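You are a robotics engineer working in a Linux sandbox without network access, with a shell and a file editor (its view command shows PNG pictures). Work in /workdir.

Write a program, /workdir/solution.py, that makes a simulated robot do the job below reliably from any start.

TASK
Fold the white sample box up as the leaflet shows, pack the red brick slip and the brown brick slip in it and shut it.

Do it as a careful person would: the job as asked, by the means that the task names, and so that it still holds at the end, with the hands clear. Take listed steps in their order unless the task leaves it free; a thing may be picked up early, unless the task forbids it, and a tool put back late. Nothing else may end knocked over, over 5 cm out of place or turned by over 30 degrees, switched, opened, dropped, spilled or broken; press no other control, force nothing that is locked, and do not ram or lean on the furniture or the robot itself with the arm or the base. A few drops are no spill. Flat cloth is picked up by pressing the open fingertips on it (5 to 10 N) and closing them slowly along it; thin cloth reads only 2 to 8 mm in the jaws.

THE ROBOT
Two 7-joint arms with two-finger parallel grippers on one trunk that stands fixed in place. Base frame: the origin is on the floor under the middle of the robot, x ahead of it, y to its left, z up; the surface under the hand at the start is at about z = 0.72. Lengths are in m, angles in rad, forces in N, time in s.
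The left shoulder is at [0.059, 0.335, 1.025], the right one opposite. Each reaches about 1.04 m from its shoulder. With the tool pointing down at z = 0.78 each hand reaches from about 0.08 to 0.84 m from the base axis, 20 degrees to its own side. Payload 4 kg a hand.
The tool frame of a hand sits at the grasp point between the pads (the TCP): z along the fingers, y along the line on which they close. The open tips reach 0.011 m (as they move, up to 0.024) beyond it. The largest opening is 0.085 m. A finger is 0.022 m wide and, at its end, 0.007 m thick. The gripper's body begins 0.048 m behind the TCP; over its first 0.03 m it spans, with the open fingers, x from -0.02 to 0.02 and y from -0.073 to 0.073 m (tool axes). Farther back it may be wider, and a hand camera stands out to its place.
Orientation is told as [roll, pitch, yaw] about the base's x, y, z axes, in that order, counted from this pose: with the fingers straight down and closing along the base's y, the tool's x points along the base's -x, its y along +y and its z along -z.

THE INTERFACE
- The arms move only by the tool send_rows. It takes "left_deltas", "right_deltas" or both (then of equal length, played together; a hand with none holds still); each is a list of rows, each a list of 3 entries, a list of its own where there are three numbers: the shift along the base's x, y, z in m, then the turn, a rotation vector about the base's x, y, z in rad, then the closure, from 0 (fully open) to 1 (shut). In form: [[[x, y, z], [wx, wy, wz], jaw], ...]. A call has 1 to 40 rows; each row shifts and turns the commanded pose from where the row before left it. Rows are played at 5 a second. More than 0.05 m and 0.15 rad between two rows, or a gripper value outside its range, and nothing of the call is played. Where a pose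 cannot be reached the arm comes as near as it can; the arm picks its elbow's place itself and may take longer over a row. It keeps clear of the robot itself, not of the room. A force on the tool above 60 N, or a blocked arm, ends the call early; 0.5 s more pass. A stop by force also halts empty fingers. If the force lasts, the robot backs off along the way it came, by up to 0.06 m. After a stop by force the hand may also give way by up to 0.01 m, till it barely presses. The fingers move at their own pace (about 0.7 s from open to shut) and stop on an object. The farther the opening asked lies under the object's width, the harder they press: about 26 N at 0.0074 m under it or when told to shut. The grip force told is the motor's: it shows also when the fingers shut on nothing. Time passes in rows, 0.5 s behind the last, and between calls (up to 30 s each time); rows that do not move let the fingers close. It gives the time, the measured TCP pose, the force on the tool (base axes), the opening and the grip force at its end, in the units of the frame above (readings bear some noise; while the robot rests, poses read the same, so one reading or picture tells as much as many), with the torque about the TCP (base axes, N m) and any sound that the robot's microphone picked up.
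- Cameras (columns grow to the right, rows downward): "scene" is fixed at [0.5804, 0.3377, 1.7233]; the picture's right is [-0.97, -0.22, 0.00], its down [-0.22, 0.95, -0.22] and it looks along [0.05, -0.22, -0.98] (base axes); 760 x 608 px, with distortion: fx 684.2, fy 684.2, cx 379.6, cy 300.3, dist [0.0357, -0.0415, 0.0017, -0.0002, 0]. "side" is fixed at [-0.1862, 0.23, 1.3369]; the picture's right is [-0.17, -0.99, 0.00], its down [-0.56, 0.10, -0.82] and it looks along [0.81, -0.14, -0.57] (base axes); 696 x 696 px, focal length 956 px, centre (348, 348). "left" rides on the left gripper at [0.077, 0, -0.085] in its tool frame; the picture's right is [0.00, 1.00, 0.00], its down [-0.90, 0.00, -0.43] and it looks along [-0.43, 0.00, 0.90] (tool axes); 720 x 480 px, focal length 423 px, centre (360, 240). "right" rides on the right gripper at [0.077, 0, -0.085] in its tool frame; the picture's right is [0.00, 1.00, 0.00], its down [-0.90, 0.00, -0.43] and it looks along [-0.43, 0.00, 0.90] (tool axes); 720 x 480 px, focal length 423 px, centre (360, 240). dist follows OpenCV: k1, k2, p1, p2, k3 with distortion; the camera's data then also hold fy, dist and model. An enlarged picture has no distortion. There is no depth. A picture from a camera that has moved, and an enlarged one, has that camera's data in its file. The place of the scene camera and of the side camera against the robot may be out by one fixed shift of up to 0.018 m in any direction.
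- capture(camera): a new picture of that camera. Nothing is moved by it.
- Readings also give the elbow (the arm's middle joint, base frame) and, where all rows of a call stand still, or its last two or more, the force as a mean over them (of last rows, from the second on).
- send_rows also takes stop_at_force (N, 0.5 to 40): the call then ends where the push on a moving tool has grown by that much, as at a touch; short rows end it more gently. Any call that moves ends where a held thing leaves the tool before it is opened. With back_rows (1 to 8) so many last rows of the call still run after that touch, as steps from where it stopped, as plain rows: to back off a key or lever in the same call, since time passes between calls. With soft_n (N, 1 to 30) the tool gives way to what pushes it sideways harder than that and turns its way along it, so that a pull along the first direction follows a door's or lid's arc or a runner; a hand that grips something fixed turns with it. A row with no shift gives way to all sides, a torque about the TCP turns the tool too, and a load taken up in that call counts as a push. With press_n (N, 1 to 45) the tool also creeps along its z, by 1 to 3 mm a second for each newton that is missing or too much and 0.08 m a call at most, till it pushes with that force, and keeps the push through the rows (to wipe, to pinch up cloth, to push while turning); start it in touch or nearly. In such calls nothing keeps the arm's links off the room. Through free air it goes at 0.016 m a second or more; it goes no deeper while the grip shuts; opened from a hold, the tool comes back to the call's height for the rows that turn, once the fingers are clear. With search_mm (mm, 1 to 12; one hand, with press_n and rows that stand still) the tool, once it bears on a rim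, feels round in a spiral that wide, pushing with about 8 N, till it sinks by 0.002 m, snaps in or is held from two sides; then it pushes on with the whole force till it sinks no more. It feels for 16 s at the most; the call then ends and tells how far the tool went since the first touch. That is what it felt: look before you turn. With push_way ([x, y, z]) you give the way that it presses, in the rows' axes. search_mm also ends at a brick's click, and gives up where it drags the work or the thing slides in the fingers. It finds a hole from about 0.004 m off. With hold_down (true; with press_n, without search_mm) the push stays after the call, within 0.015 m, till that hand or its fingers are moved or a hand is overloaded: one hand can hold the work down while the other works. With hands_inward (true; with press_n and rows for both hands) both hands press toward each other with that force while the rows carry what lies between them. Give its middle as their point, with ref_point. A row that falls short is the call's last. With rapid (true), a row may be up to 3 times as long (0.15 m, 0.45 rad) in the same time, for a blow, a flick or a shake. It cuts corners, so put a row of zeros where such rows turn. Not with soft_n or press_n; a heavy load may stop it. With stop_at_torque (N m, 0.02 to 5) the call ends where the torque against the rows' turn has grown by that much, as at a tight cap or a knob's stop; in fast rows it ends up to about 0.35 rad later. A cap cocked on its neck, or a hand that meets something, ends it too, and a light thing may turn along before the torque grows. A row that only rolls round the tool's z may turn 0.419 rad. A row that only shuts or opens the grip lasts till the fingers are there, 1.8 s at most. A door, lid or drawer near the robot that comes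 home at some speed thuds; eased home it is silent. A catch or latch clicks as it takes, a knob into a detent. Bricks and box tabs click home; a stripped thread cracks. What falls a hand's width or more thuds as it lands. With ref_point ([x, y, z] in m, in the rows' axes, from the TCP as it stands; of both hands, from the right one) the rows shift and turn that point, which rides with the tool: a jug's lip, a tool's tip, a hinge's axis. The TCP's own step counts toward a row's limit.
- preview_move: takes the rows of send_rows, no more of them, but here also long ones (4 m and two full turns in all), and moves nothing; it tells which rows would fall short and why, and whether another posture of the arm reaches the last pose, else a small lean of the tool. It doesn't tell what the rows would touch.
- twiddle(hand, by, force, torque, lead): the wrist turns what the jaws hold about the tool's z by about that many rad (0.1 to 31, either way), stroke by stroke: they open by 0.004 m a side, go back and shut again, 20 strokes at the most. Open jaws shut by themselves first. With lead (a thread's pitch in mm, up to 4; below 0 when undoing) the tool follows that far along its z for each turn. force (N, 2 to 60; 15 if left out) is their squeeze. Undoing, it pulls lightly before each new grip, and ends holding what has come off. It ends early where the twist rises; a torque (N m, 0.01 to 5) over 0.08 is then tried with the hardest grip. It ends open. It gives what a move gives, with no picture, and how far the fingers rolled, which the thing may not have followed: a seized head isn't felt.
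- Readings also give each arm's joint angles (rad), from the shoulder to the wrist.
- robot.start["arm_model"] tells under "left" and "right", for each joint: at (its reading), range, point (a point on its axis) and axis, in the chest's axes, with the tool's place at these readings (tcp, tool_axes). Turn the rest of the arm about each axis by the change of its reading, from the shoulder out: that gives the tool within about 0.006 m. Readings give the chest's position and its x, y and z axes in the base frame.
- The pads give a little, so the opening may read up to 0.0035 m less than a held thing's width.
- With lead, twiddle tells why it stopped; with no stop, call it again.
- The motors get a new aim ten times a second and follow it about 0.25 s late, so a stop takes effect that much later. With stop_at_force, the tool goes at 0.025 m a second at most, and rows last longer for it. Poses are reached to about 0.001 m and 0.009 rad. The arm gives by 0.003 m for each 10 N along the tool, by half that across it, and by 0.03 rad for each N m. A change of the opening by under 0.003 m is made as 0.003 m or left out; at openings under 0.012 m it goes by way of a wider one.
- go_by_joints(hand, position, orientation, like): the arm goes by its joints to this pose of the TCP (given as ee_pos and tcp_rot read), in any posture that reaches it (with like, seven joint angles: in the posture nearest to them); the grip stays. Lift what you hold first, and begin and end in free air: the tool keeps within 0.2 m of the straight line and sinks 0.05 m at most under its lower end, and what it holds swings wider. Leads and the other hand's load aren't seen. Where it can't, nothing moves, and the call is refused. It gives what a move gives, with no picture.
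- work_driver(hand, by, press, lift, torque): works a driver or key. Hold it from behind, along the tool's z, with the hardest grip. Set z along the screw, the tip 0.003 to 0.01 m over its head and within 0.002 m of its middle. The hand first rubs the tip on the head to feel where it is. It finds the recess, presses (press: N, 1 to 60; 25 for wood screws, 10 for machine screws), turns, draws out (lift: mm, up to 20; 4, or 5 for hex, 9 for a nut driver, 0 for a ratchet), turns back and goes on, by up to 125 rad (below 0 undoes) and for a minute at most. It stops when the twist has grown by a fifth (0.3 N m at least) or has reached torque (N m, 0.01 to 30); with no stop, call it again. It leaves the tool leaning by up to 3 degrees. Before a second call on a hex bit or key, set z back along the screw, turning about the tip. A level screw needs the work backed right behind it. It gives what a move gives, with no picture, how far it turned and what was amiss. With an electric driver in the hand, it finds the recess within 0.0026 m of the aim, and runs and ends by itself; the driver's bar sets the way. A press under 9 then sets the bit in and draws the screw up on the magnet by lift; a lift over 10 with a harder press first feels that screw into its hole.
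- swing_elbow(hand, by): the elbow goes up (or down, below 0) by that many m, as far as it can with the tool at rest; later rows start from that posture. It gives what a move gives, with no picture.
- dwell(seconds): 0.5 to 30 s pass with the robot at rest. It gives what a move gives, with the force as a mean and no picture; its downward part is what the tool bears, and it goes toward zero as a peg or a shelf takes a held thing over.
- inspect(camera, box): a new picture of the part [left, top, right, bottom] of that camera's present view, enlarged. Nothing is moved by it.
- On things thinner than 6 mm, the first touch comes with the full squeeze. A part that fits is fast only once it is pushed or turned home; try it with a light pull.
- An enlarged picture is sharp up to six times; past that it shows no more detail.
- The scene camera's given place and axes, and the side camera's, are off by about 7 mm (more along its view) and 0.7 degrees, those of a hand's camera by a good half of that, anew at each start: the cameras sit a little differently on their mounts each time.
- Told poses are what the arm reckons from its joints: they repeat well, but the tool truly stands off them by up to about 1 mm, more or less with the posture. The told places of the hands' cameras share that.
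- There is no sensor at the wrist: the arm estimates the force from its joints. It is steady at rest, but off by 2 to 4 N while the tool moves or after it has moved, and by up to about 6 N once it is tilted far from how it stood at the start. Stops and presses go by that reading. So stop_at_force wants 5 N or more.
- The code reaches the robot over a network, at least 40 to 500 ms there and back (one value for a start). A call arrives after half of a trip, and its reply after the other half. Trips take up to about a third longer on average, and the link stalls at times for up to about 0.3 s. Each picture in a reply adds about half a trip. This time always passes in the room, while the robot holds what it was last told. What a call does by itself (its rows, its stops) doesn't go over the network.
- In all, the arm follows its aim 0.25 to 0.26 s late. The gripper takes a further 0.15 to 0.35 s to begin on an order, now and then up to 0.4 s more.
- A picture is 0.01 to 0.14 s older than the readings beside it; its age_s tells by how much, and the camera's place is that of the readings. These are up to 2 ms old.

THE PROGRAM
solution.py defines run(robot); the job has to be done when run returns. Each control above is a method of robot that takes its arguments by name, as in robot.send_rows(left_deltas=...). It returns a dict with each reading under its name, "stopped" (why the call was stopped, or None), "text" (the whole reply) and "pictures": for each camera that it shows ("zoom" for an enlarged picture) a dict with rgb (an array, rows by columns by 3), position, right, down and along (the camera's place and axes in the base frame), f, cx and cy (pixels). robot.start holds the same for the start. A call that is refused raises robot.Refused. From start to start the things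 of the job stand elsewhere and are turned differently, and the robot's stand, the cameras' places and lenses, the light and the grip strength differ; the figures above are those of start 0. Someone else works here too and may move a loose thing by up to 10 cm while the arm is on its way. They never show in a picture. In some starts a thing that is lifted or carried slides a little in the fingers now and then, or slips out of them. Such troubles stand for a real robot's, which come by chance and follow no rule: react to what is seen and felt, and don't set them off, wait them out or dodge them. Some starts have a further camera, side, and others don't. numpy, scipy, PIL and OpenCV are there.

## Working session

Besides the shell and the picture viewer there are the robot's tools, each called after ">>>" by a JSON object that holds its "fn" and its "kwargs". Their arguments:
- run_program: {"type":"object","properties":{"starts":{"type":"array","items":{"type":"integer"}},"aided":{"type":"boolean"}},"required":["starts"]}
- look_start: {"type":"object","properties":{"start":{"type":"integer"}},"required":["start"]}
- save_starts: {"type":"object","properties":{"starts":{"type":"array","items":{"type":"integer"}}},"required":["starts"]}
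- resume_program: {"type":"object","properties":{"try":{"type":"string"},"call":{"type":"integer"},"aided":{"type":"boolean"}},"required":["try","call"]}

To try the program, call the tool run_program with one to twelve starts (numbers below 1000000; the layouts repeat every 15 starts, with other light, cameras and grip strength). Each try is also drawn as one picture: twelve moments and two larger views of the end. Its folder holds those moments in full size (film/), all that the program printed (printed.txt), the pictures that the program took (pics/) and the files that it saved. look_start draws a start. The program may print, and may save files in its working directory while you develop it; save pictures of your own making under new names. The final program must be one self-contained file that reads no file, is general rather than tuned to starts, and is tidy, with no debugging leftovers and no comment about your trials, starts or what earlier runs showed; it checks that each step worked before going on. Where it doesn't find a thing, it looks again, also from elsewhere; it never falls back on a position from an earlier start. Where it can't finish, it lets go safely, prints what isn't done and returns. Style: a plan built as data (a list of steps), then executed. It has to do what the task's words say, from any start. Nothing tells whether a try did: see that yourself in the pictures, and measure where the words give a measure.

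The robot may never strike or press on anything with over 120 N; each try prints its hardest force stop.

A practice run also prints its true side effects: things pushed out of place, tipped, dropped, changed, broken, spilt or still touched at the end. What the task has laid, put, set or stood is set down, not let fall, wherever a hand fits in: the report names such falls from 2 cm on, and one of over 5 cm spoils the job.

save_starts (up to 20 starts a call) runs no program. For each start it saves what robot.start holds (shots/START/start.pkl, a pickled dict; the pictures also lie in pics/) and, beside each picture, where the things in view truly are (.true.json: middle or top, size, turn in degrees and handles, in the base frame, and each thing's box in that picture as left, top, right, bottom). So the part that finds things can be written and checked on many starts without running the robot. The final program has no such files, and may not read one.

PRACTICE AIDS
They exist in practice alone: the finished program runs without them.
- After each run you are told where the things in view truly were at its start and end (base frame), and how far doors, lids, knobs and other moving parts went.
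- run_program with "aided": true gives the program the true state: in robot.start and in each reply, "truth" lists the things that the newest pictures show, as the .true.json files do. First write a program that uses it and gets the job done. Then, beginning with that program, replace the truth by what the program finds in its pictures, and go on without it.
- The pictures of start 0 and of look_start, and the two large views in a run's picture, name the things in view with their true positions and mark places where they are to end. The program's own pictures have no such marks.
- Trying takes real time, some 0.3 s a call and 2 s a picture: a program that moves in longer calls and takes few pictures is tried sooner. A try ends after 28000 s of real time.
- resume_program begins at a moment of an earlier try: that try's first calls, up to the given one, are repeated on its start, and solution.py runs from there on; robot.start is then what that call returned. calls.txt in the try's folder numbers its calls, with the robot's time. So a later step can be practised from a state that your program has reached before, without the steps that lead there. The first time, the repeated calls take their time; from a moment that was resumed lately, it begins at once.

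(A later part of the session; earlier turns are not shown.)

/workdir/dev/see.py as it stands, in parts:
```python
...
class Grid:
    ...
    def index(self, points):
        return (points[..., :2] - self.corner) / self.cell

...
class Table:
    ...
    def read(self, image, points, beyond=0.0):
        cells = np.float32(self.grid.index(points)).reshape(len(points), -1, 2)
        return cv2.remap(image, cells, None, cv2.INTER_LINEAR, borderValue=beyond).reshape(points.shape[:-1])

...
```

```bash
cd /workdir; sed -n 1,330p dev/job.py
```

```text
# ---------------------------------------------------------------- the job

WORK_ZONES = [(162, -40, 40), (145, -125, 125), (45, -200, 0)]
LID_PLACE, LID_YAW = vec(565, 110, TABLE), -70.0
LID_SPOTS = [(x, y) for x in (-115, 115) for y in (178, 202)] + [(-12, 289), (12, 289)]
WALL_EDGE = (-74.3, 42.3)
GUIDE_LINES = (-61.2, -59.7, -62.2, -58.5, -61.2)


def felt(offset):
    """How far out an edge was felt from its place; a finger that got far beyond that has met none."""
    return offset if offset > -7 else 0.0


class Job(Watcher):

    # -- folding

    def pushing(self, hand, pose, force):
        """What to aim at for the hand to stand at a pose while it pushes with a force."""
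        offset = self.arms.give(hand) @ force
        return shifted(pose, offset * min(1, MOST_OFFSET / max(np.linalg.norm(offset), 1)))

    def follow(self, holder):
        """The box goes with the finger that holds it."""
        now = self.arms.pose(holder)[:3]
        self.box.origin[:2] += (now - self.held_at)[:2]
        self.held_at = now

    def edge_stances(self, out):
        """Ways to stand the shut fingers against an edge that faces out."""
        across = np.cross(UP, out)
        facing = np.degrees(np.arctan2(out[1], out[0]))
        return stances([across * a + out for a in range(-27, 28, 3)], (facing, facing + 180))

    def take_hold(self, hand, start, hold, force, then=()):
        """Brings the working hand to its start and presses the box down with the other."""
        holder = other(hand)
        self.approach({hand: start, holder: shifted(hold, HOVER * UP)})
        self.arms.settle(*HANDS)
        press = [hold, self.pushing(holder, hold, force / 2), self.pushing(holder, hold, force)]
        self.arms.move({holder: press, hand: list(then) or [start] * 3}, step=9)
        self.held_at = hold[:3].copy()
        self.follow(holder)

    def release(self, holder):
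        self.follow(holder)
        pose = self.arms.pose(holder)
        self.arms.move({holder: [pose, shifted(pose, HOVER * UP)]}, step=15)

    def raise_flap(self, name, reach, first, along, grip, spots, bends):
        """Lifts a flat flap by its edge and pushes it on through the given bends.

        A bend: where the leading corner of the fingers is (out from the hinge, up) and how it pushes (inward, up).
        """
        box, arms = self.box, self.arms
        _, flat_out, distance, _ = PANELS[name]
        out = box.way(*flat_out)
        root = vec(*flat_out) * distance + vec(*along)
        lead, ground = FINGER_WIDTH / 2, 0.0

        def point(s, z):
            return box.at(*root, z + ground) + out * (s + lead)

        def stroke(s, z, inward=0.0, upward=0.0):
            return self.pushing(hand, placed(stance, point(s, z)), upward * UP - inward * out)

        def by_edge(radius, angle, below, squeeze):
            c, s = np.cos(np.radians(angle)), np.sin(np.radians(angle))
            bend = CREASE / radius * min(angle / 18, 1)
            return stroke(reach + radius * (c - 1) + 1.5 * s, max(1.5 + radius * s - 1.5 * c - below, 0),
                          squeeze * c + bend * s, bend * c - squeeze * s)

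        keys = [(reach + 8, 2), (0, reach - 12), bends[-1][:2]]
        work = self.edge_stances(out)[:, None] + [np.r_[point(s, z), 0, 0, 0, 0] for s, z in keys]
        hand, way, (hold,) = self.share(work, [box.at(*spot, CARD) for spot in spots], [box, box.folded({name: 90})])
        holder, stance = other(hand), way[0]
        lead = -(tip_corners(stance) @ out).min()
        land = placed(stance, point(reach + 7, lowest(stance)))
        self.take_hold(hand, shifted(land, HOVER * UP), hold, grip / 4 * out - 42 * UP,
                       [shifted(land, 4 * UP), land, shifted(land, -4 * UP)])
        ground = arms.pose(hand)[2] - TABLE
        arms.move({hand: [stroke(reach + 1, 0, 2, -4), stroke(reach, 0, grip, -3)]}, step=5)
        self.follow(holder)
        root += vec(*flat_out) * felt((arms.pose(hand)[:3] - point(reach, 0)) @ out)
        arms.move({hand: [by_edge(first, angle, 0, grip) for angle in (7, 15, 24, 34)]}, step=6)
        self.follow(holder)
        below, squeeze = first * np.sin(np.radians(10)), grip * 0.85 * first / reach
        way = [stroke(reach + 7, first / 2), stroke(reach + 7, 2), stroke(reach + 3, 0, 0, -2), stroke(reach, 0, squeeze, -2)]
        for angle in (14, 22, 31, 41, 53, 65, 77, 90):
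            slide = max(angle - 41, 0) / 49
            way.append(by_edge(reach, angle, below + (0.3 * min(reach, 55) - below) * slide, squeeze * max(1 - angle / 75, 0)))
        way += [stroke(*bend) for bend in bends]
        arms.move({hand: way + way[-1:]}, step=8)
        self.follow(holder)
        return hand, stroke

    def fold_flap(self, name, reach, along, grip, spots, end, stiffest=CREASE):
        """Bends a flap so far over that it springs back to stand up."""
        radius = 0.74 * reach

        def bend(angle, share=1.0):
            c, s = np.cos(np.radians(angle)), np.sin(np.radians(angle))
            push = share * np.interp(angle, (132, 148), (CREASE, stiffest)) / radius
            return radius * c + 1.5 * s, 1.5 + radius * s - 1.5 * c, push * s, push * c

        bends = [bend(angle) for angle in np.linspace(90, end, int((end - 90) / 9) + 1)[1:]]
        hand, stroke = self.raise_flap(name, reach, reach, along, grip, spots, bends)
        back = [stroke(*bend(angle, 0)) for angle in np.linspace(end - 15, 70, 7)]
        self.arms.move({hand: back + [stroke(reach * 0.6, reach + 12)]}, step=8)
        self.release(other(hand))
        self.box.angles[name] = 0.547 * (end - 12)

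    def fold_side(self, name):
        x = PANELS[name][1][0]
        self.make_room([(x * 129, -12), (x * 129, 12)])
        self.fold_flap(name, 39.5, (0, 0), 21, [(-x * a, 0) for a in (0, 25)], 163, 950)

    def sweep(self, name, stance, angles):
        """Places for the fingers that hold an ear at these angles."""
        _, flat_out, distance, outline = PANELS[name]
        axes = tool_axes(stance)
        outside = [(i * 11, j * half, -up) for i in (-1, 1) for j in (-1, 1) for half, up in ((7, 0), (14, 6), (19, 25))]
        outside = vec(*outside) @ axes.T
        poses = []
        for angle in angles:
            shape = self.box.folded({name: angle})
            rotation, _ = shape.frames()[name]
            root = shape.on(name, (np.sign(outline[0][0]) * 100, flat_out[1] * distance))
            ahead, normal = rotation[:, 1] * flat_out[1], -rotation[:, 2]
            radius = np.interp(angle, (-20, 10, 55, 90), (24, 31, 31, 24))
            wanted = (TABLE + 11 + lowest(stance), root @ ahead + radius + 12 * axes[:, 2] @ ahead,
                      root @ normal + CARD / 2 - (outside @ normal).min())
            poses.append(placed(stance, np.linalg.solve([UP, ahead, normal], wanted)))
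        return np.array(poses)

    def fold_ear(self, name):
        """Sweeps an ear far inward, and then sets its side, which has given way, upright again."""
        x, y = np.sign(PANELS[name][3][0][0]), PANELS[name][1][1]
        self.make_room([(x * 100, y * 95)])
        box, end = self.box, 163 + 3 * y
        leans = [box.way(x * a, y * b) for a in (-8, 0, 8) for b in (-8, 0, 8, 16, 24)]
        work = stances(leans, (box.yaw, box.yaw + 180))[:, None] + self.sweep(name, np.zeros(7), (-55, 60, 100, 130, end))
        spots = [box.at(-x * a, -y * b, CARD) for a, b in ((-15, -10), (0, 0), (25, 20))]
        hand, way, (hold,) = self.share(work, spots, [box, box.folded({name: 90})], box.way(0, 16 * y))
        start = self.sweep(name, way[0], [box.angles[name] - 22])[0]
        self.take_hold(hand, shifted(start, 36 * UP), hold, -38 * UP, [shifted(start, 18 * UP), start, start])
        way = list(self.sweep(name, way[0], np.linspace(box.angles[name] - 10, end, 15)))
        self.arms.move({hand: way + way[-1:]}, step=9)
        back = list(self.sweep(name, way[0], np.linspace(end - 20, 60, 6)))
        around, beside, against = (placed(start, box.at(x * a, y * b, 24)) for a, b in ((112, 98), (112, 55), (94, 55)))
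        upright = self.pushing(hand, against, box.way(-8 * x, 0))
        self.arms.move({hand: back + [around, beside, upright, upright, beside, shifted(beside, 30 * UP)]}, step=12)
        self.release(other(hand))
        box.angles[name] = 0.547 * (end - 12)

    def front_chain(self, front, top, inner, radius):
        """A point on the back of the inner wall, and the force there that keeps the creases so bent."""
        ways = [self.box.way(0, -np.cos(a), np.sin(a)) for a in np.radians(np.cumsum([front, top, inner]))]
        axis = self.box.way(-1, 0)
        from_inner = radius * ways[2] + CARD / 2 * np.cross(ways[2], axis)
        from_front = 39.3 * ways[0] + 6.7 * ways[1] + from_inner
        moments = [1.2 * CREASE * min(front / 18, 1), 1.13 * CREASE * min(inner / 18, 1), 0]
        force = np.linalg.solve([np.cross(axis, from_front), np.cross(axis, from_inner), axis], moments)
        return self.box.at(0, -74, CARD / 2) + from_front, force * min(1, 20 / np.linalg.norm(force))

    def raise_front(self):
        self.make_room([(-12, -165), (12, -165)])
        box, arms = self.box, self.arms
        out = box.way(0, -1)
        # front wall, wall top, inner wall, how far the fingers end short of the edge, their lean
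        lift = [(0, 4, 4, 0, 0), (0, 8, 8, 0, 0), (0, 13, 13, 0, 0), (0, 17, 18, 0, 0)]
        bends = [(0, 5, 6, 7, 0), (0, 11, 12, 7, 2), (0, 17, 19, 7, 6), (2, 17, 29, 7, 10),
                 (4, 17, 39, 7, 12), (6, 17, 51, 7, 13), (7, 17, 65, 8, 13), (7, 17, 80, 9, 12), (7, 17, 95, 9, 9),
                 (5, 17, 110, 9, 6), (3, 16, 125, 9, 3), (2, 15, 140, 9, 3), (1, 15, 152, 9, 3),
                 (2, 15, 120, 9, 0), (2, 12, 90, 9, 0)]

        def poses(stances, front, top, inner, short, lean):
            stances = stances - np.r_[0, 0, 0, lean * out[:2], 0, 0]
            on_face = front + top + inner > 90 + lean
            point, force = self.front_chain(front, top, inner, 36.5 - short * on_face)
            if not on_face:
                point = point - short * turn(box.way(-1, 0), lean) @ UP
            leads = [min(tip_corners(stance), key=lambda corner: corner @ (out + UP / 4)) for stance in stances]
            stances[:, :3] = point - leads + np.outer(leads @ box.way(1, 0), box.way(1, 0))
            return stances, force

        stances = self.edge_stances(out)
        work = np.stack([poses(stances, *bends[i])[0] for i in (0, 6, -1)], 1)
        spots = [box.at(x, y, CARD) for x in (-15, 0, 15) for y in (40, 58)]
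        hand, way, (hold,) = self.share(work, spots, [box, box.folded({"front wall": 90, "inner wall": 90})])
        holder, stance = other(hand), way[0]
        lead = -(tip_corners(stance) @ out).min()
        land = placed(stance, box.at(0, -156.5 - lead - 7, lowest(stance)))
        self.take_hold(hand, shifted(land, HOVER * UP), hold, 5 * out - 42 * UP, [shifted(land, 4 * UP), land, shifted(land, -4 * UP)])
        land[2] = arms.pose(hand)[2]
        edge = shifted(land, -7 * out)
        arms.move({hand: [self.pushing(hand, shifted(edge, out), -2 * out - 4 * UP), self.pushing(hand, edge, -19 * out - 3 * UP)]}, step=5)
        self.follow(holder)
        error = out * felt((arms.pose(hand) - edge)[:3] @ out) + UP * (land[2] - lowest(stance) - TABLE)

        def stroke(bend):
            (pose,), force = poses(stance[None], *bend)
            return self.pushing(hand, shifted(pose, error), force)

        arms.move({hand: [stroke(bend) for bend in lift]}, step=6)
        arms.move({hand: [shifted(land, 20 * UP), shifted(land, 2 * UP), shifted(land, -2 * UP - 3 * out)]}, step=8)
        way = [stroke(bend) for bend in bends]
        arms.move({hand: way}, step=7)

        def apex(angle, squeeze, upward=0.0):
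            c, s = np.cos(np.radians(angle)), np.sin(np.radians(angle))
            bend = CREASE / 40 * min(angle / 18, 1)
            pose = shifted(edge, box.way(0, 82.5 - 47.5 * c, 47.5 * s) + error * vec(1, 1, 0))
            return self.pushing(hand, pose, box.way(0, squeeze * c + bend * s, bend * c - squeeze * s + upward))

        behind = shifted(apex(0, 0), 12 * out)
        arms.move({hand: [shifted(behind, 28 * UP), shifted(behind, 3 * UP), apex(0, -6, -3), apex(0, 20, -3)]}, step=8)
        arms.move({hand: [apex(angle, 20) for angle in (7, 15, 24, 34, 42)]}, step=6)
        arms.move({hand: [shifted(behind, 35 * UP), shifted(behind, 60 * UP)]}, step=12)
        self.release(holder)
        box.angles.update({"front wall": 16, "wall top": 6, "inner wall": 77})

    def wall_presses(self):
        """Ways to stand the shut fingers across the front wall so that they bear on its inner edge."""
        box, presses = self.box, []
        inward, leans = box.way(0, 1), [box.way(x, y) for x in range(-35, 36, 7) for y in (0, 6, 12)]
        for pose in stances(leans, box.yaw + np.arange(0, 360, 30)):
            outer, inner = flattest_edge(pose, inward)
            if -0.02 < (outer - inner)[2] / ((inner - outer) @ inward) < 0.33:
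                presses.append(shifted(pose, -box.way(0, (outer + inner) @ inward, (outer + inner)[2]) / 2))
        return np.array(presses)

    def roll_front(self):
        """Scoops the front up with open jaws, rolls it over the ears, squeezes it, and presses its tabs home."""
        box, arms = self.box, self.arms
        # the outer finger's end (y, z), the lean to the front, the gap, the push (inward, up)
        scoop = [(-142, 50, 18, 58, 0, 0), (-128, 8, 18, 58, 0, 0), (-115, 8, 18, 58, 3, 3), (-108, 20, 20, 58, 4, 5),
                 (-98, 29, 25, 58, 6, 4), (-89, 34, 32, 58, 7, 2), (-82, 36, 38, 58, 7, 0)]
        narrow = [(-81, 36, 38, 50, 7, 0), (-80, 36, 38, 42, 6, -1), (-79, 36, 38, 33, 6, -3)]
        roll = [(-78, 29, 30, 30, 3, -10), (-77, 24, 20, 28, 0, -12), (-76.5, 19, 9, 28, 0, -10), (-75.5, 16, 0, 26, 0, -6)]
        squeeze = [(-75.5, 18, 0, 18, 0, 0), (-70, 18, 0, 0, 0, 0)]

        def poses(stances, y, z, lean, gap, *_):
            middle = box.way(0, y + gap / 2 * np.cos(np.radians(lean)), z + gap / 2 * np.sin(np.radians(lean)))
            return stances + np.r_[box.origin + middle, box.way(0, -lean)[:2], 0, gap]

        options = np.vstack([stances([box.way(side * x, 0) for x in range(-6, 25, 6)], (box.yaw, box.yaw + 180))
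                             + np.r_[box.way(side * 30, 0), 0, 0, 0, 0] for side in (-1, 1)])
        work = np.stack([poses(options, *stage) for stage in (squeeze[-1], roll[2], scoop[0], scoop[-1])], 1)
        spots = [[box.at(x * 60, -70.5, 43.5), box.at(x * 60, -70.5, 65)] + [box.at(x * 130, -30, 130)] * 2 for x in (-1, 1)]
        hand, way, (press, *_) = self.share(work, spots, [], holds=self.wall_presses())
        spots = [box.at(x, y, CARD) for x in (-15, 0, 15) for y in (25, 45)]
        _, _, (hold,) = self.share(way[None], spots, [box.folded({"front wall": 0, "wall top": 0, "inner wall": 0})], hands=[hand])
        holder, stance = other(hand), way[0] - poses(np.zeros(7), *squeeze[-1])

        def strokes(stages):
            return [self.pushing(hand, poses(stance, *stage), box.way(0, *stage[4:])) for stage in stages]

        self.take_hold(hand, strokes(scoop)[0], hold, -38 * UP)
        arms.move({hand: strokes(scoop[1:])}, step=8)
        self.follow(holder)
        narrowed = [arms.aim[hand]] + strokes(narrow)
        arms.move({hand: [pose for now, then in zip(narrowed, narrowed[1:]) for pose in (jaws_only(now, then[6]), then)]}, step=3)
        arms.move({hand: [pose for pose in strokes(roll) for _ in range(2)]}, step=3)
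        if arms.pose(hand)[2] > TABLE + 33 or arms.width(hand) > 39:
            raise Failed("the inner wall has not come down behind the ears")
        self.follow(holder)
        arms.move({hand: [pose for pose in strokes(squeeze) for _ in range(4)]}, step=3)
        self.release(holder)
        grip = arms.aim[hand]
        press = shifted(press, box.way(0, box.local(arms.pose(hand)[:3])[1] - arms.width(hand) / 2 + 75.5))
        self.travel({holder: shifted(press, 10 * UP)}, TABLE + 70)
        arms.clicks = 0
        arms.move({holder: [press] + [self.pushing(holder, press, box.way(0, 7, -44))] * 2}, step=5)
        for _ in range(4):
            arms.move({hand: [self.pushing(hand, shifted(grip, UP * (lowest(grip) - 10)), -22 * UP)] * 2}, step=4)
            arms.move({hand: [arms.pose(hand)] + [gapped(arms.pose(hand), 17)] * 5}, step=8)
            if arms.clicks >= 2:
                break
            arms.move({hand: [gapped(grip, 17)] + [grip] * 5}, step=8)
        grip = arms.pose(hand)
        opened = gapped(grip, 26 if arms.clicks else 70)
        arms.move({holder: [shifted(press, 15 * UP)] + [shifted(press, 45 * UP)] * 4,
                   hand: [grip] + [opened] * 3 + [shifted(opened, 45 * UP)]}, step=15)
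        if not arms.clicks:
            raise Failed("the tabs did not click home")
        box.angles.update({"left side": 88, "right side": 88, "left front ear": 90, "right front ear": 90,
                           "front wall": 89, "wall top": 80, "inner wall": 99})

    # -- moving things

    def slide(self, point, shift, force):
        """Presses a finger on a thing and draws it along the table."""
        presses = stances([(0, 0)], range(0, 360, 30)) + np.r_[point, 0, 0, 0, 0]
        hand, (press, end) = self.choose(np.stack([presses, presses + np.r_[shift, 0, 0, 0, 0]], 1), [self.box])
        self.approach({hand: shifted(press, HOVER * UP)}, [press, end])
        push = self.pushing(hand, end, force * (0.3 * unit(shift) - UP))
        self.arms.move({hand: [press, self.pushing(hand, press, -force * UP), push, push, end, shifted(end, HOVER * UP)]}, step=6)

    def around(self, colour):
        """Points of all that stands up beside a slip."""
        return np.vstack([self.box.standing()] + [slip.edges() for name, slip in self.slips.items() if name != colour])

    def ways_to_carry(self, colour, goal):
        """Rows of poses that take a slip to a goal, low over the table, by the best grips that have room for the fingers."""
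        slip, around = self.slips[colour], self.around(colour)
        line = np.linspace(slip.origin, goal.origin, 13)
        near = distances(around[:, :2], line[:, :2]) < 56 + np.linalg.norm(line[1] - line[0])
        line[:, 2] = np.where(near, around[:, 2:], TABLE + CARD).max(0, initial=TABLE + CARD) + 5
        walls = np.vstack([around - UP * down for down in (0, 12, 24)])
        firsts, lasts = (stances([(0, 0)], (thing.yaw, thing.yaw + 180))[:, 5] for thing in (slip, goal))
        for gap, offsets in itertools.product((66, 58), ((0,), (-18, 18))):
            ways = []
            for first, last, tilt, along in itertools.product(firsts, lasts, (0, -8, 8, -16, 16, -24, 24), offsets):
                yaws = np.interp(range(15), (1, 9), (first, last))
                points = np.vstack([slip.origin, line, goal.origin]) + heading(yaws) * along + UP * abs(tilt) / 5
                way = np.c_[points, heading(yaws)[:, :2] * tilt, yaws, 0 * yaws]
                way[0] = gapped(shifted(way[0], 3.5 * UP), gap)
                if abs(last - first) < 200 and room_from(walls, posture("left", way[0])[0]) > -3:
                    ways.append(way)
            if ways:
                break
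        return np.array(ways)

    def free_places(self, colour, reach, twist=0):
        """Places on the table around a slip, its edges at each, and how many mm each lacks of ample room."""
        table, slip = self.table, self.slips[colour]
```

```bash
cd /workdir; sed -n 331,630p dev/job.py
```

```text
        places = Grid(slip.origin, reach, reach / 25).points.reshape(-1, 3)
        edges = places[:, None] + Slip(vec(0, 0, 0), slip.yaw + twist).edges()
        inside, clear = (table.read(image, edges).min(1) for image in (table.inside, table.clear))
        free = (inside > 3) & (clear > 32) & (places[:, 1] > -260) & (np.linalg.norm(places[:, :2], axis=1) < 680)
        room = distances(edges[free][..., :2], np.vstack([self.around(colour), 1e4 * UP])[:, :2]).min((1, 2), initial=999)
        return places[free], edges[free], np.maximum([12 - inside[free], (45 - clear[free]) / 2, 40 - room], 0).sum(0)

    def draw_clear(self, colour):
        """Slides a slip away from what leaves the fingers no room."""
        slip = self.slips[colour]
        places, _, lack = self.free_places(colour, 36)
        if not len(places):
            raise Failed(f"there is no room to take hold of the {colour} slip")
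        shift = (places[np.argmin(lack + np.linalg.norm(places - slip.origin, axis=1) / 4)] - slip.origin) * (1, 1, 0)
        self.doubtful.add(colour)
        self.slide(slip.slabs()[0][1] + UP * Slip.HEIGHT / 2, shift, 14)
        self.slips[colour] = slip.moved(*shift[:2])

    def push_over(self, colour):
        """Pushes a slip that stands on its long edge, or leans on something from there, over onto its face."""
        arms, slip, around = self.arms, self.slips[colour], np.vstack([self.around(colour), 1e4 * vec(1, 0, 0)])
        upright, way = slip.face()[2] < 0.2, unit(slip.face() * (1, 1, 0))
        landings = slip.origin + np.outer((45, -45), way)
        room = np.minimum(distances(landings[:, :2], around[:, :2]).min(1), self.table.read(self.table.inside, landings))
        way = -way if upright and room[1] > room[0] else way
        line = slip.origin + np.outer(np.linspace(((slip.solids()[0] - slip.origin) @ way).min() - 19, 20, 9), way)
        near = distances(line[:, :2], around[:, :2]).min(0) < 17
        line[:, 2] = around[near, 2].max(initial=TABLE + (37 if upright else 24)) + 3.5
        facing = np.degrees(np.arctan2(way[1], way[0]))
        hand, (start, end) = self.choose(stances([(0, 0)], (facing, facing + 180))[:, None] + np.pad(line[[0, -1]], ((0, 0), (0, 4))))
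        self.travel({hand: shifted(start, 60 * UP), other(hand): self.aside(other(hand), [start, end])})
        arms.lower(hand, start)
        arms.move({hand: [placed(end, (*end[:2], arms.pose(hand)[2] + 1))]}, step=5, stop_at_force=14)
        arms.move({hand: [shifted(arms.aim[hand], 50 * UP - 8 * way)]}, step=15)
        self.slips[colour] = Slip(slip.origin + 25 * way, slip.yaw)

    def make_sure(self, colour):
        """Finds a slip; if it may have tipped, looks at it from both hands and lays it so that the jaws can take it."""
        self.seek_slip(colour)
        for _ in range(4 * (colour in self.doubtful)):
            near = self.slips.pop(colour)
            slip = self.slips[colour] = find_tilted_slip(self.overlook(near.edges(), 150), colour, near.origin)
            if abs(slip.face() @ slip.way(0, 1)) < 0.2:
                return self.doubtful.discard(colour)
            self.push_over(colour)

    def grasp(self, colour, goal):
        """Takes hold of a slip; gives the hand, and its way to another slip, which is only thought of."""
        arms = self.arms
        for _ in range(5):
            self.make_sure(colour)
            slip, ways = self.slips[colour], self.ways_to_carry(colour, goal)
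            if not len(ways):
                self.draw_clear(colour)
                continue
            hand, way = self.choose(ways)
            self.travel({hand: shifted(way[0], 90 * UP), other(hand): self.aside(other(hand), way)})
            score, seen = find_slip(self.view(hand), colour, slip, 60)
            twist = wrap(2 * (seen.yaw - slip.yaw)) / 2
            if score > 0.5 and (np.linalg.norm(seen.origin - slip.origin) > 10 or abs(twist) > 8):
                self.slips[colour] = seen
                continue
            del self.slips[colour]
            self.doubtful.add(colour)
            if score > 0.5:
                pick = swung(shifted(way[0], seen.origin - slip.origin), seen.origin, turn(UP, twist))
                arms.move({hand: [shifted(pick, UP * (seen.solids()[0][:, 2].max() + 5 - pick[2]).clip(28, 80))]})
                if arms.lower(hand, pick) < 6:
                    arms.move({hand: [gapped(shifted(pick, -3 * UP), 0)] * 2}, insist=0)
                    if abs(arms.width(hand) - Slip.WIDTH) < 4:
                        return hand, np.array([arms.aim[hand], *way[1:]])
                self.let_go()
        raise Failed(f"the jaws could not get hold of the {colour} slip")

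    def carry(self, colour, goal, opened):
        """Sets a slip down at a goal; where that is not free, or not where it was, the slip goes back."""
        arms = self.arms
        hand, (pick, *over, put) = self.grasp(colour, goal)
        arms.move({hand: [placed(pick, (*pick[:2], over[0][2]))] + over}, step=25, insist=0)
        moved = self.has_moved([self.view(hand), self.view("scene")])
        if abs(arms.width(hand) - Slip.WIDTH) > 4:
            raise Failed(f"the {colour} slip has left the jaws")
        if moved or arms.lower(hand, shifted(put, -4 * UP)) > 19:
            level = max(pose[2] for pose in over)
            arms.move({hand: [placed(pose, (*pose[:2], level)) for pose in over[::-1]]}, step=25, insist=0)
            raise Failed(f"the {colour} slip has no room where it is to go")
        if abs(arms.width(hand) - Slip.WIDTH) < 4:
            self.doubtful.discard(colour)
        arms.settle(hand)
        free = gapped(shifted(arms.aim[hand], 4 * UP), opened)
        arms.move({hand: [free] * 3 + [shifted(free, 50 * UP)]}, step=15)

    def pack(self, colour):
        """Lays a slip in the box, from front to back, on the side away from the other slip."""
        for name in SLIPS:
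            self.make_sure(name)
        if not self.packed(colour):
            side = -np.copysign(1, self.box.local(self.slips[SLIPS[colour == SLIPS[0]]].origin)[0])
            self.carry(colour, Slip(self.box.at(30 * side, 5, CARD), self.box.yaw + 90), 56)

    def push_aside(self, colour):
        """Spreads the jaws between a slip and the far side of the box, so that the fingers have room with the next one."""
        self.pack(colour)
        self.seek_slip(colour)
        box = self.box
        across = box.local(self.slips[colour].edges())[:, 0]
        side = -np.copysign(1, across.mean())
        middles = np.linspace(40 + max(side * across) / 2, 33, 6)
        way = [np.r_[box.at(side * x, 5, 10), 0, 0, 0, gap] for x, gap in zip(middles, (14, 30, 40, 48, 54, 59))]
        hand, way = self.choose(stances([(0, 0)], (box.yaw + 90, box.yaw - 90))[:, None] + way)
        self.approach({hand: shifted(way[0], 45 * UP)}, way)
        self.arms.move({hand: [*way, way[-1], gapped(way[-1], 50), shifted(gapped(way[-1], 50), 45 * UP)]}, step=15)

    def packed(self, colour):
        """Whether a slip lies flat in the box, from front to back, clear of the other one and of where the lid's flaps go."""
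        slip = self.slips.get(colour)
        if not slip or colour in self.doubtful or slip.face()[2] < 0.97:
            return False
        x, y, _ = self.box.local(slip.edges()).T
        return (abs(x).max() < 77 and -58 < y.min() and y.max() < 77 and np.ptp(x) < np.ptp(y)
                and sum(np.linalg.norm(thing.origin - slip.origin) < 40 for thing in self.slips.values()) == 1)

    def leeway(self, edges):
        """How far a slip with these edges lies from where the fingers have to go."""
        x, y, _ = np.moveaxis(self.box.local(edges), -1, 0)
        return np.min([np.max([abs(x) - wide, front - y, y - back], 0) for wide, front, back in WORK_ZONES], (0, -1))

    def clear_slips(self, margin):
        """Sets slips that are in the way down on the nearest free part of the table."""
        for colour in SLIPS:
            self.make_sure(colour)
            slip, options = self.slips[colour], []
            for twist in range(-90, 90, 15) if self.leeway(slip.edges()) < margin else ():
                places, edges, lack = self.free_places(colour, 300, twist)
                leeway = self.leeway(edges)
                cost = np.linalg.norm(places - slip.origin, axis=1) + abs(twist) / 3 + 14 * (lack + np.maximum(30 - leeway, 0))
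                options += [(cost[i], places[i], slip.yaw + twist) for i in np.flatnonzero((leeway > margin + 5) & (lack < 28))]
            if options:
                goal = Slip(*min(options, key=lambda option: option[0])[1:])
                self.carry(colour, goal, 66)
                self.slips[colour] = goal

    def faults(self, places, yaw, spots, room=36, border=5):
        """For each place of the box: how many mm it, and fingers at these spots, lack of table or of room."""
        table = self.table
        shape = Box((0, 0, TABLE), yaw, self.box.angles)
        fingers, card, floor = (places[:, None] * (1, 1, 0) + points for points in (
            np.array([shape.at(*spot) for spot in spots]), shape.edges()[::3], shape.on("floor", PANELS["floor"][3])))
        lacks = [9 - table.read(table.inside, fingers), border - table.read(table.inside, floor)]
        if table.leaflet:
            lacks += [room - table.leaflet.distance(fingers), 7 - table.leaflet.distance(card)]
        return sum(np.maximum(lack.max(1), 0) for lack in lacks)

    def make_room(self, spots):
        """Clears the slips away, and slides the box under a finger if there is no room at these spots."""
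        box = self.box
        places = Grid(box.origin, 60, 4).points.reshape(-1, 3)
        faults = self.faults(places, box.yaw, spots)
        shift = places[np.argmin(faults + np.linalg.norm(places - box.origin, axis=1) / 8)] - box.origin
        shift = shift * 1.1 + 3 * unit(shift) if faults[len(places) // 2] > faults.min() + 3 else 0 * shift
        self.clear_slips(np.linalg.norm(shift) / 2)
        if shift.any():
            self.slide(box.at(0, 20, CARD), shift, 24)
            self.box = box.moved(*shift[:2])
            self.look({})

    def draw_near(self):
        """Slides the packed box by its front wall to where both hands can work all around its lid."""
        box, arms = self.box, self.arms
        places, best = Grid(box.origin, 300, 10).points.reshape(-1, 3), (np.inf, None)
        for twist in range(-40, 41, 5):
            lid = places + box.moved(0, 0, twist).way(0, 182)
            yaw = box.yaw + twist
            cost = ((((lid - LID_PLACE)[:, :2] / (35, 80)) ** 2).sum(1) + (wrap(yaw - LID_YAW) / 30) ** 2 + abs(twist) / 20
                    + 3 * self.faults(places, yaw, LID_SPOTS) + self.faults(places, yaw, LID_SPOTS, 110, 35) / 8
                    + self.faults((places + box.origin) / 2, yaw - twist / 2, [(0, 0)]))
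            guides = self.guides(box.moved(0, 0, twist))[:, ::3]
            for i in np.argsort(cost)[:80:4]:
                shift = places[i] - box.origin
                awkward = min(self.rate("right", guides + np.r_[shift, 0, 0, 0, 0])[0].min(), 5)
                best = min(best, (cost[i] + 3 * awkward, box.moved(*shift[:2], twist)), key=lambda option: option[0])
        goal = best[1]
        work = [[np.r_[shape.at(0, -70.6, 26), 0, 0, yaw + shape.yaw - box.yaw, 28] for shape in (box, goal)]
                for yaw in stances([(0, 0)], (box.yaw, box.yaw + 180))[:, 5]]
        hand, (grip, end) = self.choose(np.array(work))
        self.approach({hand: shifted(grip, 30 * UP)}, [grip, end])
        arms.move({hand: [grip, gapped(grip, 0)]}, step=12)
        if not 5 < arms.width(hand) < 14:
            raise Failed("the jaws missed the front wall")
        self.box = goal
        self.slips = {name: Slip(goal.at(*box.local(s.origin)), s.yaw + goal.yaw - box.yaw) for name, s in self.slips.items()}
        arms.move({hand: [gapped(end, 0)] * 3 + [end, shifted(end, 35 * UP)]}, step=12)

    # -- the lid

    def fold_lid_flap(self, name):
        """The lid's wings are pressed flat; its flap is left springy, since that is what keeps the lid shut."""
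        x = PANELS[name][1][0]
        if x:
            self.fold_flap(name, 29.8, (0, 190), 25, [(-x * a, y) for a in (0, 12, 25) for y in (170, 190)], 172)
        else:
            self.fold_flap(name, 29.8, (0, 0), 25, [(0, 135), (0, 160)], 110)

    def crease_back(self):
        """Pinches the lid's flap and lifts the lid by it, straight, so that the crease behind the floor gives."""
        box, arms = self.box, self.arms

        def lifted(grip, angle):
            return swung(shifted(grip, box.way(0, angle / 60)), box.at(0, 74, CARD / 2), turn(box.way(1, 0), angle))

        grips = np.vstack([stances([box.way(lean, -3) for lean in range(-24, 25, 8)], (box.yaw, box.yaw + 180))
                           + np.r_[box.at(x, 250.7, 7), 0, 0, 0, 0] for x in (-20, 0, 20)])
        grips[:, 2] += [lowest(grip) for grip in grips]
        work = np.array([[lifted(grip, angle) for angle in (0, 24, 48)] for grip in grips])
        spots = [slip.at(along, 0, Slip.HEIGHT) for slip in self.slips.values() for along in (-12, 12)]
        hand, (grip, *_), (hold,) = self.share(work, spots, [box])
        self.take_hold(hand, shifted(gapped(grip, 52), 34 * UP), hold, -22 * UP, [shifted(gapped(grip, 52), 17 * UP)] + [gapped(grip, 52)] * 2)
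        arms.move({hand: [grip] * 3})
        arms.move({hand: [lifted(grip, angle) for angle in (12, 24, 36, 48, 48, 36, 24, 15)]}, step=16)
        free = gapped(lifted(grip, 15), 50)
        arms.move({hand: [free] * 3 + [shifted(free, -45 * tool_axes(free)[:, 2])]}, step=15)
        self.release(other(hand))
        box.angles["back wall"] = 15

    def guides(self, box):
        """Ways for the shut fingers to stand on the front wall, leaning out of the lid's way and rocked nearly upright."""
        line = GUIDE_LINES[len(self.tried)]
        standing = np.vstack([stances([box.way(lean, 0) for lean in range(-24, 25, 8)], (box.yaw + 90, box.yaw - 90))
                              + np.r_[box.at(x, line - FINGER_WIDTH / 2, WALL_EDGE[1]), 0, 0, 0, 0] for x in (-45, 45)])
        guides = np.array([[swung(shifted(pose, lowest(pose) * UP), box.at(0, *WALL_EDGE), turn(box.way(1, 0), lean))
                            for lean in (28, 28, 17, 6)] for pose in standing])
        sweep = np.vstack([box.folded({"back wall": 90, "lid": angle}).edges() for angle in (20, 31, 42)])
        return guides[room_from(sweep[sweep[:, 2] > TABLE + 70], posture("left", guides[:, 0])[0]) > 2]

    def shut_lid(self):
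        """One hand pushes the lid over; the other holds the box by its front wall and rocks the flap in behind that."""
        box, arms = self.box, self.arms
        out = box.way(0, 1)
        # back wall, lid, how far from the lid's end the fingers end, the push along the lid
        lift = [(15, 0, 30, 0), (15, 0, 30, 6), (23, 0, 30, 5), (32, 0, 30, 4), (42, 0, 30, 3), (54, 0, 30, 2), (66, 0, 30, 1),
                (78, 0, 30, 0), (90, 0, 30, 0), (90, 15, 32, 0)]
        if box.angles["back wall"] > 30:
            lift = [(box.angles["back wall"], max(box.angles["lid"], 1), 32, 0)]
        lower = [(90, 30, 42, 0), (90, 45, 60, 0), (90, 55, 70, 0), (90, 63, 73, 0), (90, 71, 73, 0)]
        tuck = [(90, 77, 70, 0), (90, 84, 66, 0)]
        home = [(90, 87, 50, 0), (90, 90, 40, 0)]

        def poses(stances, back, lid, short, squeeze):
            shape = box.folded({"back wall": back, "lid": lid})
            rotation, _ = shape.frames()["lid"]
            poses = stances.copy()
            if lid:
                point = shape.on("lid", (0, 251.2 - short), -CARD / 2)
                leads = np.array([max(tip_corners(s), key=lambda c: c @ (rotation[:, 2] - out / 9)) for s in stances])
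            else:
                point = shape.on("lid", (0, 252.7), -CARD / 2) - short * UP
                leads = np.array([min(tip_corners(s), key=lambda c: c @ (out + UP / 4)) for s in stances])
            poses[:, :3] += point - leads + np.outer(leads @ box.way(1, 0), box.way(1, 0))
            return poses, rotation[:, 2] * 180 / (138 - short) * min(back / 18, 1) - squeeze * rotation[:, 1]

        options = np.vstack([self.edge_stances(out) + np.r_[box.way(x, 0), 0, 0, 0, 0] for x in (-30, 0, 30)])
        work = np.stack([poses(options, *stage)[0] for stage in (lift[0], lower[0], lower[-1], tuck[-1])], 1)
        hand, way, guide = self.share(work, [np.zeros(3)], [], holds=self.guides(box))
        holder, stance = other(hand), way[0].copy()
        stance[:3] = box.way(box.local(stance[:3])[0], 0)

        def strokes(stages):
            return [self.pushing(hand, pose, force) for (pose,), force in (poses(stance[None], *stage) for stage in stages)]

        self.take_hold(hand, shifted(way[0], 14 * out), guide[0], 6 * out - 22 * UP)
        arms.move({hand: strokes(lift + lower)}, step=12)
        arms.move({holder: [self.pushing(holder, pose, 2 * out - 22 * UP) for pose in guide[2:] for _ in range(2)]}, step=4)
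        arms.move({hand: strokes(tuck)}, step=6)
        if arms.pose(hand)[2] > way[-1, 2] + 8 or arms.force(hand)[2] > 13:
            arms.move({hand: strokes(lower[::-1] + [(50, 25, 30, 0)])}, step=12)
            raise Failed("the lid's flap is stuck above the front wall")
        now = arms.pose(holder)
        arms.move({holder: [now, shifted(now, 8 * UP - 10 * out), shifted(now, 60 * UP - 70 * out)]}, step=15)
        shut = poses(stance[None], *home[-1])[0][0]
        arms.move({hand: strokes(home) + [self.pushing(hand, shut, -2 * out - 7 * UP)] * 2}, step=6)
        arms.move({hand: [shifted(arms.pose(hand), 8 * UP)]}, step=3)
        arms.move({hand: [shifted(arms.pose(hand), 60 * UP)]}, step=15)
        box.angles.update({"back wall": 90, "lid": 90, "lid flap": 90})

    def let_go(self):
        """Sets down what is held, and takes both hands off the work."""
        arms = self.arms
        arms.settle(*HANDS)
        for hand in HANDS:
            pose, width = arms.pose(hand), arms.width(hand)
            if pose[6] == 0 and width > 40:
                arms.lower(hand, placed(pose, (*pose[:2], TABLE)))
                arms.settle(hand)
            if 1.5 < width < 70:
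                arms.move({hand: [gapped(arms.aim[hand], width + 12)] * 3})
        arms.move({hand: [shifted(arms.aim[hand], UP * np.clip(TABLE + 110 - arms.aim[hand][2], 0, 70))] for hand in HANDS}, step=12)
```

```bash
cd /workdir; cp solution.py /tmp/before_tidy.py; for f in core model plan see eyes job steps; do cp dev/$f.py dev/${f}_072.bak; done
cat > /tmp/wrap.py <<'EOF'
import re,sys
def brk(f, start, at):
    """Breaks the (unique) long line that starts with `start` before `at`, aligned with the innermost open bracket."""
    p=f'/workdir/dev/{f}.py'; L=open(p).read().split('\n')
    idx=[i for i,l in enumerate(L) if l.strip().startswith(start) and len(l)>120]
    assert len(idx)==1,(f,start,idx)
    i=idx[0]; l=L[i]; k=l.index(at)
    stack=[]; q=None
    for j,c in enumerate(l[:k]):
        if q:
            if c==q:q=None
        elif c in '"\'':q=c
        elif c in '([{':stack.append(j)
        elif c in ')]}':
            if stack: stack.pop()
    col=stack[-1]+1 if stack else len(l)-len(l.lstrip())
    L[i:i+1]=[l[:k].rstrip(),' '*col+l[k:]]
    open(p,'w').write('\n'.join(L))
EOF
grep -n '.\{121,\}' dev/core.py dev/model.py dev/plan.py dev/see.py dev/eyes.py dev/job.py | awk '{print length($0)": "$0}' | cut -c1-60 | head -60; cat dev/ed.py
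```

```text
138: dev/core.py:235:                balls += [fingers, (fin
147: dev/model.py:69:    return np.vstack([np.pad(normals, (
149: dev/model.py:132:        return [(rotation, middle, sym
140: dev/plan.py:39:    limits = [(712 - span[..., 0]) / 2, 
139: dev/see.py:16:        self.focal, self.centre = vec(pic
137: dev/see.py:87:    stencil, field = Grid(thing.origin, 1
148: dev/see.py:97:            total, weight = (cv2.filter2D
143: dev/see.py:148:        """For each point: how sharply a
138: dev/see.py:154:        profile = np.mean([sample(featur
152: dev/see.py:192:        values = least_squares(lambda v:
138: dev/see.py:198:    """Finds how far the panels of a way
142: dev/see.py:206:    steps = [a + (b - a) * share for a, 
141: dev/see.py:209:        bends = [np.clip(best.angles[nam
144: dev/see.py:239:    card, table = (sample(view.hue, view
154: dev/see.py:270:            slip, good, bad = fit(views,
136: dev/see.py:321:            _, leaflet = search(view, la
147: dev/see.py:333:    return fit(views, faces, box, (5, 3,
139: dev/see.py:337:    """Places the box by the panels that
136: dev/eyes.py:39:        cost = abs(poses[:, 0, 5] - self
149: dev/eyes.py:124:                swerves = {h: size * ra
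153: dev/eyes.py:199:            yaws = [yaw for yaw in rang
147: dev/eyes.py:221:        rim = np.vstack([rough.on(name,
138: dev/eyes.py:242:            self.slips[colour] = Slip(s
145: dev/eyes.py:248:            if colour in self.slips or 
158: dev/eyes.py:259:            points = [shape.on(name, al
143: dev/eyes.py:266:            score, rough = max((find_bo
140: dev/job.py:91:        way = [stroke(reach + 7, first / 
141: dev/job.py:94:            way.append(by_edge(reach, ang
136: dev/job.py:125:        outside = [(i * 11, j * half, -u
137: dev/job.py:145:        work = stances(leans, (box.yaw, 
150: dev/job.py:197:        self.take_hold(hand, shifted(lan
155: dev/job.py:200:        arms.move({hand: [self.pushing(h
139: dev/job.py:243:        roll = [(-78, 29, 30, 30, 3, -10
140: dev/job.py:253:        spots = [[box.at(x * 60, -70.5, 
146: dev/job.py:256:        _, _, (hold,) = self.share(way[N
145: dev/job.py:266:        arms.move({hand: [pose for now, 
145: dev/job.py:301:        self.arms.move({hand: [press, se
140: dev/job.py:308:        """Rows of poses that take a sli
137: dev/job.py:335:        room = distances(edges[free][...
136: dev/job.py:354:        room = np.minimum(distances(land
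149: dev/job.py:360:        hand, (start, end) = self.choose
138: dev/job.py:432:        """Spreads the jaws between a sl
141: dev/job.py:445:        """Whether a slip lies flat in t
142: dev/job.py:466:                cost = np.linalg.norm(pl
143: dev/job.py:467:                options += [(cost[i], pl
138: dev/job.py:504:            cost = ((((lid - LID_PLACE)[
141: dev/job.py:521:        self.slips = {name: Slip(goal.at
158: dev/job.py:547:        self.take_hold(hand, shifted(gap
138: dev/job.py:556:        """Ways for the shut fingers to 
142: dev/job.py:570:        lift = [(15, 0, 30, 0), (15, 0, 
139: dev/job.py:598:            return [self.pushing(hand, p
139: dev/job.py:602:        arms.move({holder: [self.pushing
148: dev/job.py:626:        arms.move({hand: [shifted(arms.a
def edit(f,*pairs):
    s=open('/workdir/dev/'+f).read()
    for a,b in pairs:
        assert s.count(a)==1,(s.count(a),a); s=s.replace(a,b)
    open('/workdir/dev/'+f,'w').write(s)
def between(f,a,b,new):
    s=open('/workdir/dev/'+f).read(); i=s.index(a); j=s.index(b,i) if b else len(s)
    open('/workdir/dev/'+f,'w').write(s[:i]+new+s[j:])
```

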